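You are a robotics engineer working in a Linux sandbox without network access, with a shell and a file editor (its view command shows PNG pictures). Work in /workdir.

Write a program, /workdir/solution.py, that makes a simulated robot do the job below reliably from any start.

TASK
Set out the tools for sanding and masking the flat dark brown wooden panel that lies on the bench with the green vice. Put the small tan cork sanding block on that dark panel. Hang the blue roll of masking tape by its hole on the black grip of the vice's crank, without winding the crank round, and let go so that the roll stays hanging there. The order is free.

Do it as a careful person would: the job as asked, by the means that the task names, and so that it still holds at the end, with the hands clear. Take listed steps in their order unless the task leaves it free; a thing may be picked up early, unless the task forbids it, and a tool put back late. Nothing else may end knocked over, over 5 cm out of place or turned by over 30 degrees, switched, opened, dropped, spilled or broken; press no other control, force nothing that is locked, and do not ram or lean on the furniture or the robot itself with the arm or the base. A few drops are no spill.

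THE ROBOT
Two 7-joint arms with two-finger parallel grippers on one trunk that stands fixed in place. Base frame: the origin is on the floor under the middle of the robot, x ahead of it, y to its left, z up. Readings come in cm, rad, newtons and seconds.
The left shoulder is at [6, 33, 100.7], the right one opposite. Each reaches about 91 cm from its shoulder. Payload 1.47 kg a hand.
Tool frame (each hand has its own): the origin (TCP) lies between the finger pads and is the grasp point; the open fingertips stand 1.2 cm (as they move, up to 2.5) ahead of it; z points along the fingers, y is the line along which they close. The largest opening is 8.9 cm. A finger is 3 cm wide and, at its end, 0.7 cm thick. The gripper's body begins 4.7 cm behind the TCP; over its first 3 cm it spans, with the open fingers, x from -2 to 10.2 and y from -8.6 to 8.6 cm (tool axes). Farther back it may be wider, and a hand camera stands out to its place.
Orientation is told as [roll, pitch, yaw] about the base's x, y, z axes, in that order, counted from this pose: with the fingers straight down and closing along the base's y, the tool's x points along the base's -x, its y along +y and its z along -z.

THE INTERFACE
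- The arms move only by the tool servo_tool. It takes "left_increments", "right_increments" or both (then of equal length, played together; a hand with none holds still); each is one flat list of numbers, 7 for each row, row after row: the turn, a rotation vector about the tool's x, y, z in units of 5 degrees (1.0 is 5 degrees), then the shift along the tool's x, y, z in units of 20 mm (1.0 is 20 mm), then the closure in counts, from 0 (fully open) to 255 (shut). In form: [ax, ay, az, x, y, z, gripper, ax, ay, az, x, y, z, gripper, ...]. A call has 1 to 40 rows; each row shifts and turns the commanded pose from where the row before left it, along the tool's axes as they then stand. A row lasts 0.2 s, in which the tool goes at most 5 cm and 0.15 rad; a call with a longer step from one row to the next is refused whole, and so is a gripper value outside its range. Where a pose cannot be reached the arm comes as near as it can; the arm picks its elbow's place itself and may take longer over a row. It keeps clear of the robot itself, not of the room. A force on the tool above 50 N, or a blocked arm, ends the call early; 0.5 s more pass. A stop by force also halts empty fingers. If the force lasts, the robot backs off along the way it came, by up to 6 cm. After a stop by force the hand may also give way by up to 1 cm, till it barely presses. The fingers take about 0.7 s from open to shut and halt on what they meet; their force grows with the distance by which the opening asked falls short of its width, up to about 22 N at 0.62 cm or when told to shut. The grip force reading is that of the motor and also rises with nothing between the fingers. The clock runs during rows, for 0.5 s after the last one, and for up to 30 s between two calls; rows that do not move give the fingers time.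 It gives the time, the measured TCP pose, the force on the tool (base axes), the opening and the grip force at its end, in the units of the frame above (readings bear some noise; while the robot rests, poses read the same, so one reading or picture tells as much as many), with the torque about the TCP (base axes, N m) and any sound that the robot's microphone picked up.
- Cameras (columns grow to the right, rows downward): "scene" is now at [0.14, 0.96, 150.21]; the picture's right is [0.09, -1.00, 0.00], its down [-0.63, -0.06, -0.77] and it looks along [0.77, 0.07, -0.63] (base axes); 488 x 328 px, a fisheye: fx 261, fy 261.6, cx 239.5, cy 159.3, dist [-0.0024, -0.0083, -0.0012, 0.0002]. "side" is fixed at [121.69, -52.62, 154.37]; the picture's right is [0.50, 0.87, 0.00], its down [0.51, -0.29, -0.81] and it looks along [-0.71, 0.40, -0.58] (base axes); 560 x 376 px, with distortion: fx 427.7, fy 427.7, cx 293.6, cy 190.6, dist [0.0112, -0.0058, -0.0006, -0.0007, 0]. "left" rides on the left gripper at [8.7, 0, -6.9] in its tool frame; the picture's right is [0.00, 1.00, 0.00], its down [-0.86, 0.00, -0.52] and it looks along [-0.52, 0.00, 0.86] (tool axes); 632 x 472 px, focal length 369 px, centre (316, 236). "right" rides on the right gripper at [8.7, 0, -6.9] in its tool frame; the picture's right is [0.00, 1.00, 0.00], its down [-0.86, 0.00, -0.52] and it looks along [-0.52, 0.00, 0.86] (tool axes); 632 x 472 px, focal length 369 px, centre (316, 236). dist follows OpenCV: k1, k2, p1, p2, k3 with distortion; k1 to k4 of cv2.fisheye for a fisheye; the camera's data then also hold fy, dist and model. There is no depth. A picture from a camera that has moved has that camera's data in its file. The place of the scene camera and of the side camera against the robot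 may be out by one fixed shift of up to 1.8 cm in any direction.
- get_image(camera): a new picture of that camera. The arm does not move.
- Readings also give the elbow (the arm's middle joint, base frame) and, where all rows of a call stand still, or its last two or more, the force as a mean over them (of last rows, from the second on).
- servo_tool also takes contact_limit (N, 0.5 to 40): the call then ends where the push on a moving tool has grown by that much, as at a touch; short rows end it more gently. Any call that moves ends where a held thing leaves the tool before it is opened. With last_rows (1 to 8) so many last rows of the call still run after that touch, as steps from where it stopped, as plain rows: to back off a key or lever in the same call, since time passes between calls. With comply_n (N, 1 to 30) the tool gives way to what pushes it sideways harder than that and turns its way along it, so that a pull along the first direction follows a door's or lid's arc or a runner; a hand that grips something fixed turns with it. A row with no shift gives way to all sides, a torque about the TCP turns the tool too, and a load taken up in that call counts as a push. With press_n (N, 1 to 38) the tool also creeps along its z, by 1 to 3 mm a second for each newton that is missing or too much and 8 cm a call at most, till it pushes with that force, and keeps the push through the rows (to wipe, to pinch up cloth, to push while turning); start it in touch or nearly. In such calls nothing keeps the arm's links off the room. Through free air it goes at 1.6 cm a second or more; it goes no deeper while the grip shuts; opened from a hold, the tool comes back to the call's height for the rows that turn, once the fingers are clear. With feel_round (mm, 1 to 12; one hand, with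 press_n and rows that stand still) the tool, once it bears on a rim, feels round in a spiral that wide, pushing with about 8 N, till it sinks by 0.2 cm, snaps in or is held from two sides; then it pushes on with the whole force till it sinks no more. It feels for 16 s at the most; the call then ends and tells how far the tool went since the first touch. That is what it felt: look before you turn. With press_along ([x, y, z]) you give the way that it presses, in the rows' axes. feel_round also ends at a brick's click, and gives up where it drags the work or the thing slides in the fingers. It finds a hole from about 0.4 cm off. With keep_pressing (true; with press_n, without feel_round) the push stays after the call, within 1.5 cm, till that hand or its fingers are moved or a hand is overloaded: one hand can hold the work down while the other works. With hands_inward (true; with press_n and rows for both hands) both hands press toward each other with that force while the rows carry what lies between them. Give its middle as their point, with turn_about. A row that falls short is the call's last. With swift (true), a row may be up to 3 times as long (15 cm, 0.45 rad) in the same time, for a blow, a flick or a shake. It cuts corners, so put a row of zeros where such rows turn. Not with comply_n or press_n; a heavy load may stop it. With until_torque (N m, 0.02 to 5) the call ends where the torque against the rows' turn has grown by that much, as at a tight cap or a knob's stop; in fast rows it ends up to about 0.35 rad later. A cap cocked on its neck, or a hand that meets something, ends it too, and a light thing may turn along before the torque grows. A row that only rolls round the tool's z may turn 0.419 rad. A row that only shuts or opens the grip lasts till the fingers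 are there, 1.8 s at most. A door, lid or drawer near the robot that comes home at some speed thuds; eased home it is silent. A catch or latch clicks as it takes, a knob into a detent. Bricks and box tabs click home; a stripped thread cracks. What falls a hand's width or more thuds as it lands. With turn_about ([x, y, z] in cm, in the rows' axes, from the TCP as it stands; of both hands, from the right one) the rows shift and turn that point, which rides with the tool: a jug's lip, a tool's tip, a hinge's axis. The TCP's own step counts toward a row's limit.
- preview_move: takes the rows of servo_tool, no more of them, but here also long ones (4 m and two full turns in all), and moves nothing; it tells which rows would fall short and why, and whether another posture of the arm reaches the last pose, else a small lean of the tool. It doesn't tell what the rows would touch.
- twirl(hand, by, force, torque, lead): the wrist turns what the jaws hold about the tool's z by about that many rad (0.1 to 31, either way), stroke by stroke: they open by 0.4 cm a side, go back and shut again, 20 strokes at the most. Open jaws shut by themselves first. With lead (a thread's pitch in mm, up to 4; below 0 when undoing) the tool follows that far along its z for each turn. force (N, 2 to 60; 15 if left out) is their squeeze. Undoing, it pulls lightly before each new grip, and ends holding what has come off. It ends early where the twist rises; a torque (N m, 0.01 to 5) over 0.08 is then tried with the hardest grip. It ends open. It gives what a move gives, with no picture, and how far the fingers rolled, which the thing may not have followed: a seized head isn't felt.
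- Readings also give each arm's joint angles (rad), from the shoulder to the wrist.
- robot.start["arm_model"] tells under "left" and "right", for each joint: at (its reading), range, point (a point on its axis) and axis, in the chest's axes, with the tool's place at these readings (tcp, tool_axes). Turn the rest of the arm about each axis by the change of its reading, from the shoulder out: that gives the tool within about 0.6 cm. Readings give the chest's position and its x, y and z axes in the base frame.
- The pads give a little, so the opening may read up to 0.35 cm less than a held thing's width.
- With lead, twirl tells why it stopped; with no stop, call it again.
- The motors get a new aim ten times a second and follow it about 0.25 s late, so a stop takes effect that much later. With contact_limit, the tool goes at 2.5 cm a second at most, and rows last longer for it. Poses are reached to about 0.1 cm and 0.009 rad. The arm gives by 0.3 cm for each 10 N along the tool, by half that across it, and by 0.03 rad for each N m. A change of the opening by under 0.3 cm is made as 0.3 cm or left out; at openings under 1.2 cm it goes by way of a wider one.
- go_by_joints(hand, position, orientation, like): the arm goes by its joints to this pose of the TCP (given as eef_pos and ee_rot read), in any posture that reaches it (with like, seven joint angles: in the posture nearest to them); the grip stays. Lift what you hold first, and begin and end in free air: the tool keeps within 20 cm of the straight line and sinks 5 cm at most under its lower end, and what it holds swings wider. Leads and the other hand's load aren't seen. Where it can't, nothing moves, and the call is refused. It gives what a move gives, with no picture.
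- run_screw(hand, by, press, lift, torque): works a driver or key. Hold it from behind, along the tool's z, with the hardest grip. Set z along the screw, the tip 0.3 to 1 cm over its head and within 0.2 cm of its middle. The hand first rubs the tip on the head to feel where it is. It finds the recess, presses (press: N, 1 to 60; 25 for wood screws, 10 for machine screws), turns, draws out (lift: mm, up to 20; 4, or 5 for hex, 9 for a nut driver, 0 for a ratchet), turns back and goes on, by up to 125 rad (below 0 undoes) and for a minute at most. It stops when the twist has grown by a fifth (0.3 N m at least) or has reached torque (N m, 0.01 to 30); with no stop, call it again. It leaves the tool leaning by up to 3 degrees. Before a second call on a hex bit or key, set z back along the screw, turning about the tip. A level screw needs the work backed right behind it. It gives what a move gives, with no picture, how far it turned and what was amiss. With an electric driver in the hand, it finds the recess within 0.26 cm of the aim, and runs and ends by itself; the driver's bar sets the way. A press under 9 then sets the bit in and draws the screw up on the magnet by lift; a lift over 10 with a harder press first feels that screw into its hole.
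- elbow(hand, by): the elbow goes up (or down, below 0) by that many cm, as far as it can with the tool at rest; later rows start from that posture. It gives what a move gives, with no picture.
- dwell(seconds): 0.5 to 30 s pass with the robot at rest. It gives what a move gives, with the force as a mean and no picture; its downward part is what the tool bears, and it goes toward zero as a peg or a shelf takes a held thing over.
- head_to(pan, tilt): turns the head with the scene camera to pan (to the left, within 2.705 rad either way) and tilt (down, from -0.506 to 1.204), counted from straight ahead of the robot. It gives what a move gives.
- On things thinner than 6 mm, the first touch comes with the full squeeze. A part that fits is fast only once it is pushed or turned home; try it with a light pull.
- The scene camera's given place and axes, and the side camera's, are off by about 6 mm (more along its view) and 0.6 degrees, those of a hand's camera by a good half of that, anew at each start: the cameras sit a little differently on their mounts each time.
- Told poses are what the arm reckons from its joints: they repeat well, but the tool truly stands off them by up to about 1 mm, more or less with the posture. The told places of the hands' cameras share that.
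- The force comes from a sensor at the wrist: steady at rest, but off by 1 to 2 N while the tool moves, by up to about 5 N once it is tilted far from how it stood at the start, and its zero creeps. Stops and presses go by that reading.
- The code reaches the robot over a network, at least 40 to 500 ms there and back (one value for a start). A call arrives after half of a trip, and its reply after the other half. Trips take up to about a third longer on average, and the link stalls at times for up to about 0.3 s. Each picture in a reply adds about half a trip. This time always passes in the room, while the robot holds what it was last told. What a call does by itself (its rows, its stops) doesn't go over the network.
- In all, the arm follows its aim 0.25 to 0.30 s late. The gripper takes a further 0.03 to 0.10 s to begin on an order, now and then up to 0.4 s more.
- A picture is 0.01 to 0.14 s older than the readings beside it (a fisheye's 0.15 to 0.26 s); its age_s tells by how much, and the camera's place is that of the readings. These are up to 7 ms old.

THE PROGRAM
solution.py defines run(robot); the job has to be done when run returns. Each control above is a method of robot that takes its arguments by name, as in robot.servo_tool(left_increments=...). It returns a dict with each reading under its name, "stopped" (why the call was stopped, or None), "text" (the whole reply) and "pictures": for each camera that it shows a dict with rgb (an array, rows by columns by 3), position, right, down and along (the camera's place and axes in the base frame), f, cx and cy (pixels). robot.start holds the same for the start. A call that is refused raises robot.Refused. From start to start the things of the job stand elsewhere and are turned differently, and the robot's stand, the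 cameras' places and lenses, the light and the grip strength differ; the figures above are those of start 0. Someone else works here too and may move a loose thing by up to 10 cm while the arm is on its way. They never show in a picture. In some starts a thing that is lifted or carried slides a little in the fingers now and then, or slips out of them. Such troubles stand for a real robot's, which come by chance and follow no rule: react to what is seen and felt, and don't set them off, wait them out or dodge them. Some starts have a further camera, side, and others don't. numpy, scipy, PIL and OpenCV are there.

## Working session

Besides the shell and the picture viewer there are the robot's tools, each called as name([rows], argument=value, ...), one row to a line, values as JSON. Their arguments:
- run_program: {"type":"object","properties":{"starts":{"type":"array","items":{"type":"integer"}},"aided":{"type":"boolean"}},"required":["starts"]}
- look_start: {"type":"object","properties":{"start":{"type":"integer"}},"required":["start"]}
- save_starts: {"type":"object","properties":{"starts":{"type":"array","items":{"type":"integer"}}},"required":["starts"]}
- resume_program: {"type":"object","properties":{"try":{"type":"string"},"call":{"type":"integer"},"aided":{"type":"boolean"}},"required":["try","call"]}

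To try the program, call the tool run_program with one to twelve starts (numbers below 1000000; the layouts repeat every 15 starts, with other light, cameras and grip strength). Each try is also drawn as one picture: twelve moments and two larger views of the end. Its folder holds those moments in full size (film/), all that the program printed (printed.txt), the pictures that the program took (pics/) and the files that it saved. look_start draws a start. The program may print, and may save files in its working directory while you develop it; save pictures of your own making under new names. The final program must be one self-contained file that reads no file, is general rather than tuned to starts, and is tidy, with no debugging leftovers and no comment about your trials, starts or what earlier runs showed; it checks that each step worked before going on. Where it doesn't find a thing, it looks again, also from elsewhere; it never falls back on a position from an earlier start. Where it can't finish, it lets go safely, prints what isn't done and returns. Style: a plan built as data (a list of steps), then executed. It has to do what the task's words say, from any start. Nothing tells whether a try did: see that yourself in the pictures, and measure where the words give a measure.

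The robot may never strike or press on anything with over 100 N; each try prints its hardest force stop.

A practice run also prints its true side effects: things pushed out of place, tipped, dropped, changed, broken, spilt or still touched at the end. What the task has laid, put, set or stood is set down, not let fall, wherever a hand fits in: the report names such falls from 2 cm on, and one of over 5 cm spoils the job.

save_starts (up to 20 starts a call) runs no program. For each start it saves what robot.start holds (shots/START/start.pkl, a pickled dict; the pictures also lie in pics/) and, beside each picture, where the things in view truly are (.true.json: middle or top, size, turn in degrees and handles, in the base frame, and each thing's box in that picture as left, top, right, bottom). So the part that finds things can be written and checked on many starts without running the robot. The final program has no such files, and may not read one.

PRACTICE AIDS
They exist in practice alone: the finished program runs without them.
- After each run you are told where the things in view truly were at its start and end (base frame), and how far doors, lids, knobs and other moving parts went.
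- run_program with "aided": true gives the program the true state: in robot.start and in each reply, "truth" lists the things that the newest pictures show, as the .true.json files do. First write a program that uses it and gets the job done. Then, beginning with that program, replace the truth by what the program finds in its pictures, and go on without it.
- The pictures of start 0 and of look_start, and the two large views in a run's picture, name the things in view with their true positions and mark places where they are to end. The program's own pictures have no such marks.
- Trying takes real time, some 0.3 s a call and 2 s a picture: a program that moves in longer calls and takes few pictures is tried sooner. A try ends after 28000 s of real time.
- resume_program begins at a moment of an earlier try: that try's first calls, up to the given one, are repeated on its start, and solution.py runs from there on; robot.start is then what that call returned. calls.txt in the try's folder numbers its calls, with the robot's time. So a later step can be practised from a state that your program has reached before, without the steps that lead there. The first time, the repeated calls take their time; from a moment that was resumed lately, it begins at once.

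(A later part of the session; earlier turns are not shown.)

run_program(starts=[105,109,119,115,118,112,113,106], aided=true)

```text
start 105: the program ran to its end; ended at 107 s after 62 calls; force stops 0; side effects: none; picture: runs/013_start105/film.png
truly, at the start (base frame, cm): cork sanding block middle [56.5, -15.2, 89.7], turned 141.0 degrees; walnut top panel middle [78.0, -39.1, 88.9], turned -90.0 degrees; masking tape middle [70.0, 0.6, 89.2], turned -54.0 degrees; bench vice crank middle [44.9, 15.0, 97.3], turned to 0.0 degrees (shut 0.0, open 2400.0); bench vice jaw middle [52.8, 15.0, 95.4], slid to 0.0 (shut 0.0, open 6.0); wooden dowel middle [53.5, -34.4, 88.7], turned -90.0 degrees; parts bin middle [57.5, -35.1, 91.6], turned -90.0 degrees; wooden dowel middle [57.0, -35.5, 88.7], turned -90.0 degrees; brass spike middle [53.5, -45.5, 89.5], turned -90.0 degrees; parts bin middle [57.5, -45.6, 91.6], turned -90.0 degrees; brass spike middle [57.0, -45.6, 89.5], turned -90.0 degrees
truly, at the end (base frame, cm): cork sanding block middle [76.3, -39.0, 91.5], turned 90.0 degrees; walnut top panel middle [78.0, -39.1, 88.9], turned -90.0 degrees; masking tape middle [42.8, 15.0, 97.3], turned -91.0 degrees; rubber foot middle [53.5, -56.1, 88.8], turned -90.0 degrees; brass spike middle [53.5, -45.5, 89.5], turned -90.0 degrees; first woofer screw middle [68.3, -69.4, 104.3], slid to 0.0 (shut 0.0, open 1.4); parts bin middle [57.5, -56.1, 91.6], turned -90.0 degrees; parts bin middle [57.5, -45.6, 91.6], turned -90.0 degrees; brass spike middle [57.0, -45.6, 89.5], turned -90.0 degrees; rubber foot middle [57.0, -56.7, 88.8], turned -90.0 degrees
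truly, parts that move: bench vice crank turns from 0 (shut) to 2400 (open) degrees: 0 at the start, 0 to 0 on the way, 0 at the end; bench vice jaw slides from 0 (shut) to 60 (open) mm: 0 at the start, 0 to 0 on the way, 0 at the end; first woofer screw slides from 0 (shut) to 14 (open) mm: 0 at the start, 0 to 0 on the way, 0 at the end
Done: get ready and find the vice
Done: put the cork block on the dark panel
Done: hang the roll of tape on the crank's grip
Done: take the hands clear

start 109: the program ran to its end; ended at 238 s after 145 calls; force stops 0; side effects: none; picture: runs/013_start109/film.png
truly, at the start (base frame, cm): cork sanding block middle [65.8, -61.2, 89.7], turned 4.0 degrees; walnut top panel middle [32.5, -84.7, 88.9], turned -124.0 degrees; masking tape middle [52.2, -44.3, 89.2], turned -55.0 degrees; bench vice crank middle [49.4, -21.1, 97.3], turned to 0.0 degrees (shut 0.0, open 2400.0); bench vice jaw middle [55.0, -26.7, 95.4], slid to 0.0 (shut 0.0, open 6.0); parts bin middle [30.0, -58.4, 91.6], turned -135.0 degrees; wooden dowel middle [27.7, -55.1, 88.7], turned -135.0 degrees; wooden dowel middle [29.4, -58.3, 88.7], turned -135.0 degrees; wooden dowel middle [31.7, -60.9, 88.7], turned -135.0 degrees; parts bin middle [22.6, -65.8, 91.6], turned -135.0 degrees; brass spike middle [19.8, -62.9, 89.5], turned -135.0 degrees; brass spike middle [22.2, -65.5, 89.5], turned -135.0 degrees
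truly, at the end (base frame, cm): cork sanding block middle [32.7, -85.6, 91.5], turned 11.0 degrees; walnut top panel middle [32.5, -84.7, 88.9], turned -124.0 degrees; masking tape middle [48.1, -19.8, 97.3], turned -136.0 degrees; parts bin middle [30.0, -58.4, 91.6], turned -135.0 degrees; wooden dowel middle [27.7, -55.1, 88.7], turned -135.0 degrees; wooden dowel middle [29.4, -58.3, 88.7], turned -135.0 degrees; wooden dowel middle [31.7, -60.9, 88.7], turned -135.0 degrees; parts bin middle [22.6, -65.8, 91.6], turned -135.0 degrees; brass spike middle [24.8, -67.8, 89.5], turned -135.0 degrees; brass spike middle [22.2, -65.5, 89.5], turned -135.0 degrees; brass spike middle [19.8, -62.9, 89.5], turned -135.0 degrees
truly, parts that move: bench vice crank turns from 0 (shut) to 2400 (open) degrees: 0 at the start, 0 to 0 on the way, 0 at the end; bench vice jaw slides from 0 (shut) to 60 (open) mm: 0 at the start, 0 to 0 on the way, 0 at the end; first woofer screw slides from 0 (shut) to 14 (open) mm: 0 at the start, 0 to 0 on the way, 0 at the end; fourth woofer screw slides from 0 (shut) to 14 (open) mm: 0 at the start, 0 to 0 on the way, 0 at the end
While trying to see that the block still lies on the panel: the right arm fell short of its aim
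While trying to put the cork block on the dark panel: the right arm fell short of its aim
While trying to put the cork block on the dark panel: the block is no longer there
While trying to put the cork block on the dark panel: the block is no longer there
While trying to put the cork block on the dark panel: the block is no longer there
Done: get ready and find the vice
Done: put the cork block on the dark panel
Done: hang the roll of tape on the crank's grip
Done: take the hands clear

start 119: the program ran to its end; ended at 142 s after 74 calls; force stops 0; side effects: none; picture: runs/013_start119/film.png
truly, at the start (base frame, cm): cork sanding block middle [53.3, -65.6, 89.7], turned -35.0 degrees; walnut top panel middle [33.8, -84.7, 88.9], turned -153.0 degrees; masking tape middle [44.2, -47.9, 89.2], turned 69.0 degrees; bench vice crank middle [49.4, -21.1, 97.3], turned to 0.0 degrees (shut 0.0, open 2400.0); bench vice jaw middle [55.0, -26.7, 95.4], slid to 0.0 (shut 0.0, open 6.0); parts bin middle [25.2, -63.2, 91.6], turned -135.0 degrees; wooden dowel middle [26.9, -65.7, 88.7], turned -135.0 degrees; parts bin middle [17.7, -70.6, 91.6], turned -135.0 degrees; wax tin middle [71.5, -58.6, 89.6], turned 45.0 degrees
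truly, at the end (base frame, cm): cork sanding block middle [33.7, -85.0, 91.5], turned 27.0 degrees; walnut top panel middle [33.8, -84.7, 88.9], turned -153.0 degrees; masking tape middle [48.0, -19.7, 97.3], turned 44.0 degrees; parts bin middle [25.2, -63.2, 91.6], turned -135.0 degrees; wooden dowel middle [22.9, -59.9, 88.7], turned -135.0 degrees; wooden dowel middle [24.6, -63.1, 88.7], turned -135.0 degrees; wooden dowel middle [26.9, -65.7, 88.7], turned -135.0 degrees
truly, parts that move: bench vice crank turns from 0 (shut) to 2400 (open) degrees: 0 at the start, 0 to 0 on the way, 0 at the end; bench vice jaw slides from 0 (shut) to 60 (open) mm: 0 at the start, 0 to 0 on the way, 0 at the end; fourth woofer screw slides from 0 (shut) to 14 (open) mm: 0 at the start, 0 to 0 on the way, 0 at the end
Done: get ready and find the vice
Done: put the cork block on the dark panel
Done: hang the roll of tape on the crank's grip
Done: take the hands clear

start 115: the program ran to its end; ended at 130 s after 72 calls; force stops 0; side effects: none; picture: runs/013_start115/film.png
truly, at the start (base frame, cm): cork sanding block middle [93.1, -12.4, 89.7], turned 98.0 degrees; walnut top panel middle [77.1, -33.6, 88.9], turned 99.0 degrees; masking tape middle [68.8, -9.4, 89.2], turned -133.0 degrees; bench vice crank middle [44.9, 15.0, 97.3], turned to 0.0 degrees (shut 0.0, open 2400.0); wooden dowel middle [53.5, -23.7, 88.7], turned -90.0 degrees; brass spike middle [53.5, -34.8, 89.5], turned -90.0 degrees; parts bin middle [57.5, -24.4, 91.6], turned -90.0 degrees; wooden dowel middle [57.0, -24.8, 88.7], turned -90.0 degrees; bench vice jaw middle [52.8, 15.0, 95.4], slid to 0.0 (shut 0.0, open 6.0); parts bin middle [57.5, -34.9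, 91.6], turned -90.0 degrees; brass spike middle [57.0, -34.9, 89.5], turned -90.0 degrees; wooden dowel middle [60.5, -25.0, 88.7], turned -90.0 degrees; brass spike middle [60.5, -34.7, 89.5], turned -90.0 degrees; rubber foot middle [53.5, -45.4, 88.8], turned -90.0 degrees; parts bin middle [57.5, -45.4, 91.6], turned -90.0 degrees; rubber foot middle [57.0, -46.0, 88.8], turned -90.0 degrees
truly, at the end (base frame, cm): cork sanding block middle [78.6, -33.3, 91.5], turned 23.0 degrees; walnut top panel middle [77.1, -33.6, 88.9], turned 99.0 degrees; masking tape middle [42.9, 15.0, 97.3], turned -91.0 degrees; rubber foot middle [53.5, -45.4, 88.8], turned -90.0 degrees; parts bin middle [57.5, -45.4, 91.6], turned -90.0 degrees; rubber foot middle [57.0, -46.0, 88.8], turned -90.0 degrees
truly, parts that move: bench vice crank turns from 0 (shut) to 2400 (open) degrees: 0 at the start, 0 to 0 on the way, 0 at the end; bench vice jaw slides from 0 (shut) to 60 (open) mm: 0 at the start, 0 to 0 on the way, 0 at the end
While trying to hang the roll of tape on the crank's grip: the roll has moved
Done: get ready and find the vice
Done: put the cork block on the dark panel
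Done: hang the roll of tape on the crank's grip
Done: take the hands clear

start 118: the program ran to its end; ended at 126 s after 72 calls; force stops 0; side effects: none; picture: runs/013_start118/film.png
truly, at the start (base frame, cm): cork sanding block middle [90.0, -7.4, 89.7], turned -86.0 degrees; walnut top panel middle [84.3, -30.4, 88.9], turned 74.0 degrees; masking tape middle [67.0, -1.1, 89.2], turned 4.0 degrees; bench vice crank middle [49.9, 15.0, 97.3], turned to 0.0 degrees (shut 0.0, open 2400.0); bench vice jaw middle [57.8, 15.0, 95.4], slid to 0.0 (shut 0.0, open 6.0); wooden dowel middle [58.5, -20.0, 88.7], turned -90.0 degrees; parts bin middle [62.5, -20.7, 91.6], turned -90.0 degrees; wooden dowel middle [62.0, -21.1, 88.7], turned -90.0 degrees; brass spike middle [58.5, -31.1, 89.5], turned -90.0 degrees; wooden dowel middle [65.5, -21.3, 88.7], turned -90.0 degrees; brass spike middle [62.0, -31.2, 89.5], turned -90.0 degrees; parts bin middle [62.5, -31.2, 91.6], turned -90.0 degrees; brass spike middle [65.5, -31.0, 89.5], turned -90.0 degrees; rubber foot middle [58.5, -41.7, 88.8], turned -90.0 degrees; parts bin middle [62.5, -41.7, 91.6], turned -90.0 degrees
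truly, at the end (base frame, cm): cork sanding block middle [84.2, -30.5, 91.5], turned -47.0 degrees; walnut top panel middle [84.3, -30.4, 88.9], turned 74.0 degrees; masking tape middle [48.1, 15.0, 97.2], turned -90.0 degrees
truly, parts that move: bench vice crank turns from 0 (shut) to 2400 (open) degrees: 0 at the start, 0 to 0 on the way, 0 at the end; bench vice jaw slides from 0 (shut) to 60 (open) mm: 0 at the start, 0 to 0 on the way, 0 at the end
While trying to hang the roll of tape on the crank's grip: the roll has moved
Done: get ready and find the vice
Done: put the cork block on the dark panel
Done: hang the roll of tape on the crank's grip
Done: take the hands clear

start 112: the program ran to its end; ended at 227 s after 144 calls; force stops 0; side effects: none; picture: runs/013_start112/film.png
truly, at the start (base frame, cm): cork sanding block middle [74.5, -4.4, 89.7], turned -86.0 degrees; walnut top panel middle [77.9, -48.7, 88.9], turned 77.0 degrees; masking tape middle [54.2, -11.2, 89.2], turned 93.0 degrees; bench vice crank middle [44.9, 15.0, 97.3], turned to 0.0 degrees (shut 0.0, open 2400.0); bench vice jaw middle [52.8, 15.0, 95.4], slid to 0.0 (shut 0.0, open 6.0); wooden dowel middle [53.5, -31.3, 88.7], turned -90.0 degrees; parts bin middle [57.5, -32.0, 91.6], turned -90.0 degrees; wooden dowel middle [57.0, -32.4, 88.7], turned -90.0 degrees; wooden dowel middle [60.5, -32.6, 88.7], turned -90.0 degrees; brass spike middle [53.5, -42.4, 89.5], turned -90.0 degrees; brass spike middle [57.0, -42.5, 89.5], turned -90.0 degrees; parts bin middle [57.5, -42.5, 91.6], turned -90.0 degrees
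truly, at the end (base frame, cm): cork sanding block middle [74.5, -48.2, 91.5], turned -103.0 degrees; walnut top panel middle [77.9, -48.7, 88.9], turned 77.0 degrees; masking tape middle [42.8, 15.0, 97.2], turned 89.0 degrees; rubber foot middle [53.5, -53.0, 88.8], turned -90.0 degrees; parts bin middle [57.5, -53.0, 91.6], turned -90.0 degrees; brass spike middle [53.5, -42.4, 89.5], turned -90.0 degrees; rubber foot middle [57.0, -53.6, 88.8], turned -90.0 degrees; parts bin middle [57.5, -42.5, 91.6], turned -90.0 degrees; brass spike middle [57.0, -42.5, 89.5], turned -90.0 degrees
truly, parts that move: bench vice crank turns from 0 (shut) to 2400 (open) degrees: 0 at the start, 0 to 0 on the way, 0 at the end; bench vice jaw slides from 0 (shut) to 60 (open) mm: 0 at the start, 0 to 0 on the way, 0 at the end; fourth woofer screw slides from 0 (shut) to 14 (open) mm: 0 at the start, 0 to 0 on the way, 0 at the end; first woofer screw slides from 0 (shut) to 14 (open) mm: 0 at the start, 0 to 0 on the way, 0 at the end; second woofer screw slides from 0 (shut) to 14 (open) mm: 0 at the start, 0 to 0 on the way, 0 at the end
While trying to put the cork block on the dark panel: the block is no longer there
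While trying to put the cork block on the dark panel: this hold leaves no way to put the block there
While trying to put the cork block on the dark panel: the block is no longer there
While trying to put the cork block on the dark panel: the panel is nowhere to be seen
While trying to see that the block still lies on the panel: the block does not lie wholly on the panel
While trying to put the cork block on the dark panel: the panel is nowhere to be seen
Done: get ready and find the vice
NOT DONE: put the cork block on the dark panel
Done: hang the roll of tape on the crank's grip
Done: take the hands clear

start 113: the program ran to its end; ended at 229 s after 165 calls; force stops 0; side effects: none; picture: runs/013_start113/film.png
truly, at the start (base frame, cm): cork sanding block middle [81.1, -23.8, 89.7], turned 94.0 degrees; walnut top panel middle [80.1, -47.0, 88.9], turned 93.0 degrees; masking tape middle [58.6, -14.6, 89.2], turned -41.0 degrees; bench vice crank middle [44.9, 10.0, 97.3], turned to 0.0 degrees (shut 0.0, open 2400.0); bench vice jaw middle [52.8, 10.0, 95.4], slid to 0.0 (shut 0.0, open 6.0); wooden dowel middle [53.5, -29.4, 88.7], turned -90.0 degrees; brass spike middle [53.5, -40.5, 89.5], turned -90.0 degrees; parts bin middle [57.5, -30.1, 91.6], turned -90.0 degrees; wooden dowel middle [57.0, -30.5, 88.7], turned -90.0 degrees; parts bin middle [57.5, -40.6, 91.6], turned -90.0 degrees; brass spike middle [57.0, -40.6, 89.5], turned -90.0 degrees; wooden dowel middle [60.5, -30.7, 88.7], turned -90.0 degrees; brass spike middle [60.5, -40.4, 89.5], turned -90.0 degrees; rubber foot middle [53.5, -51.1, 88.8], turned -90.0 degrees; parts bin middle [57.5, -51.1, 91.6], turned -90.0 degrees; rubber foot middle [57.0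, -51.7, 88.8], turned -90.0 degrees
truly, at the end (base frame, cm): cork sanding block middle [79.9, -47.1, 91.5], turned 93.0 degrees; walnut top panel middle [80.1, -47.0, 88.9], turned 93.0 degrees; masking tape middle [42.7, 10.0, 97.2], turned -90.0 degrees; rubber foot middle [53.5, -51.1, 88.8], turned -90.0 degrees; parts bin middle [57.5, -51.1, 91.6], turned -90.0 degrees; brass spike middle [53.5, -40.5, 89.5], turned -90.0 degrees; rubber foot middle [57.0, -51.7, 88.8], turned -90.0 degrees; parts bin middle [57.5, -40.6, 91.6], turned -90.0 degrees
truly, parts that move: bench vice crank turns from 0 (shut) to 2400 (open) degrees: 0 at the start, 0 to 0 on the way, 0 at the end; bench vice jaw slides from 0 (shut) to 60 (open) mm: 0 at the start, 0 to 0 on the way, 0 at the end; first woofer screw slides from 0 (shut) to 14 (open) mm: 0 at the start, 0 to 0 on the way, 0 at the end; fourth woofer screw slides from 0 (shut) to 14 (open) mm: 0 at the start, 0 to 0 on the way, 0 at the end; second woofer screw slides from 0 (shut) to 14 (open) mm: 0 at the start, 0 to 0 on the way, 0 at the end
While trying to put the cork block on the dark panel: stopped in row 13 (right hand): the held thing left the tool; the commanded pose is now the measured one
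While trying to put the cork block on the dark panel: the block is no longer there
While trying to put the cork block on the dark panel: the block is no longer there
While trying to put the cork block on the dark panel: the block slid down in the fingers
While trying to put the cork block on the dark panel: the block is no longer there
While trying to put the cork block on the dark panel: the block is no longer there
While trying to hang the roll of tape on the crank's grip: the right arm fell short of its aim
Done: get ready and find the vice
Done: put the cork block on the dark panel
Done: hang the roll of tape on the crank's grip
Done: take the hands clear

start 106: the program ran to its end; ended at 98 s after 62 calls; force stops 0; side effects: none; picture: runs/013_start106/film.png
truly, at the start (base frame, cm): cork sanding block middle [79.8, -7.1, 89.7], turned -121.0 degrees; walnut top panel middle [77.4, -30.4, 88.9], turned 76.0 degrees; masking tape middle [59.7, -7.9, 89.2], turned 103.0 degrees; bench vice crank middle [44.9, 20.0, 97.3], turned to 0.0 degrees (shut 0.0, open 2400.0); bench vice jaw middle [52.8, 20.0, 95.4], slid to 0.0 (shut 0.0, open 6.0); wooden dowel middle [53.5, -26.6, 88.7], turned -90.0 degrees; parts bin middle [57.5, -27.3, 91.6], turned -90.0 degrees; wooden dowel middle [57.0, -27.7, 88.7], turned -90.0 degrees; wooden dowel middle [60.5, -27.9, 88.7], turned -90.0 degrees; brass spike middle [53.5, -37.7, 89.5], turned -90.0 degrees; brass spike middle [57.0, -37.8, 89.5], turned -90.0 degrees; parts bin middle [57.5, -37.8, 91.6], turned -90.0 degrees; rubber foot middle [53.5, -48.3, 88.8], turned -90.0 degrees
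truly, at the end (base frame, cm): cork sanding block middle [77.1, -30.2, 91.5], turned -89.0 degrees; walnut top panel middle [77.4, -30.4, 88.9], turned 76.0 degrees; masking tape middle [42.9, 19.9, 97.2], turned 91.0 degrees; first woofer screw middle [68.3, -64.4, 104.3], slid to 0.0 (shut 0.0, open 1.4); rubber foot middle [53.5, -48.3, 88.8], turned -90.0 degrees; parts bin middle [57.5, -48.3, 91.6], turned -90.0 degrees; rubber foot middle [57.0, -48.9, 88.8], turned -90.0 degrees; brass spike middle [53.5, -37.7, 89.5], turned -90.0 degrees; bench vice crank middle [44.9, 20.0, 97.3], turned to 0.0 degrees (shut 0.0, open 2400.0)
truly, parts that move: bench vice crank turns from 0 (shut) to 2400 (open) degrees: 0 at the start, 0 to 0 on the way, 0 at the end; bench vice jaw slides from 0 (shut) to 60 (open) mm: 0 at the start, 0 to 0 on the way, 0 at the end; first woofer screw slides from 0 (shut) to 14 (open) mm: 0 at the start, 0 to 0 on the way, 0 at the end
Done: get ready and find the vice
Done: put the cork block on the dark panel
Done: hang the roll of tape on the crank's grip
Done: take the hands clear
```

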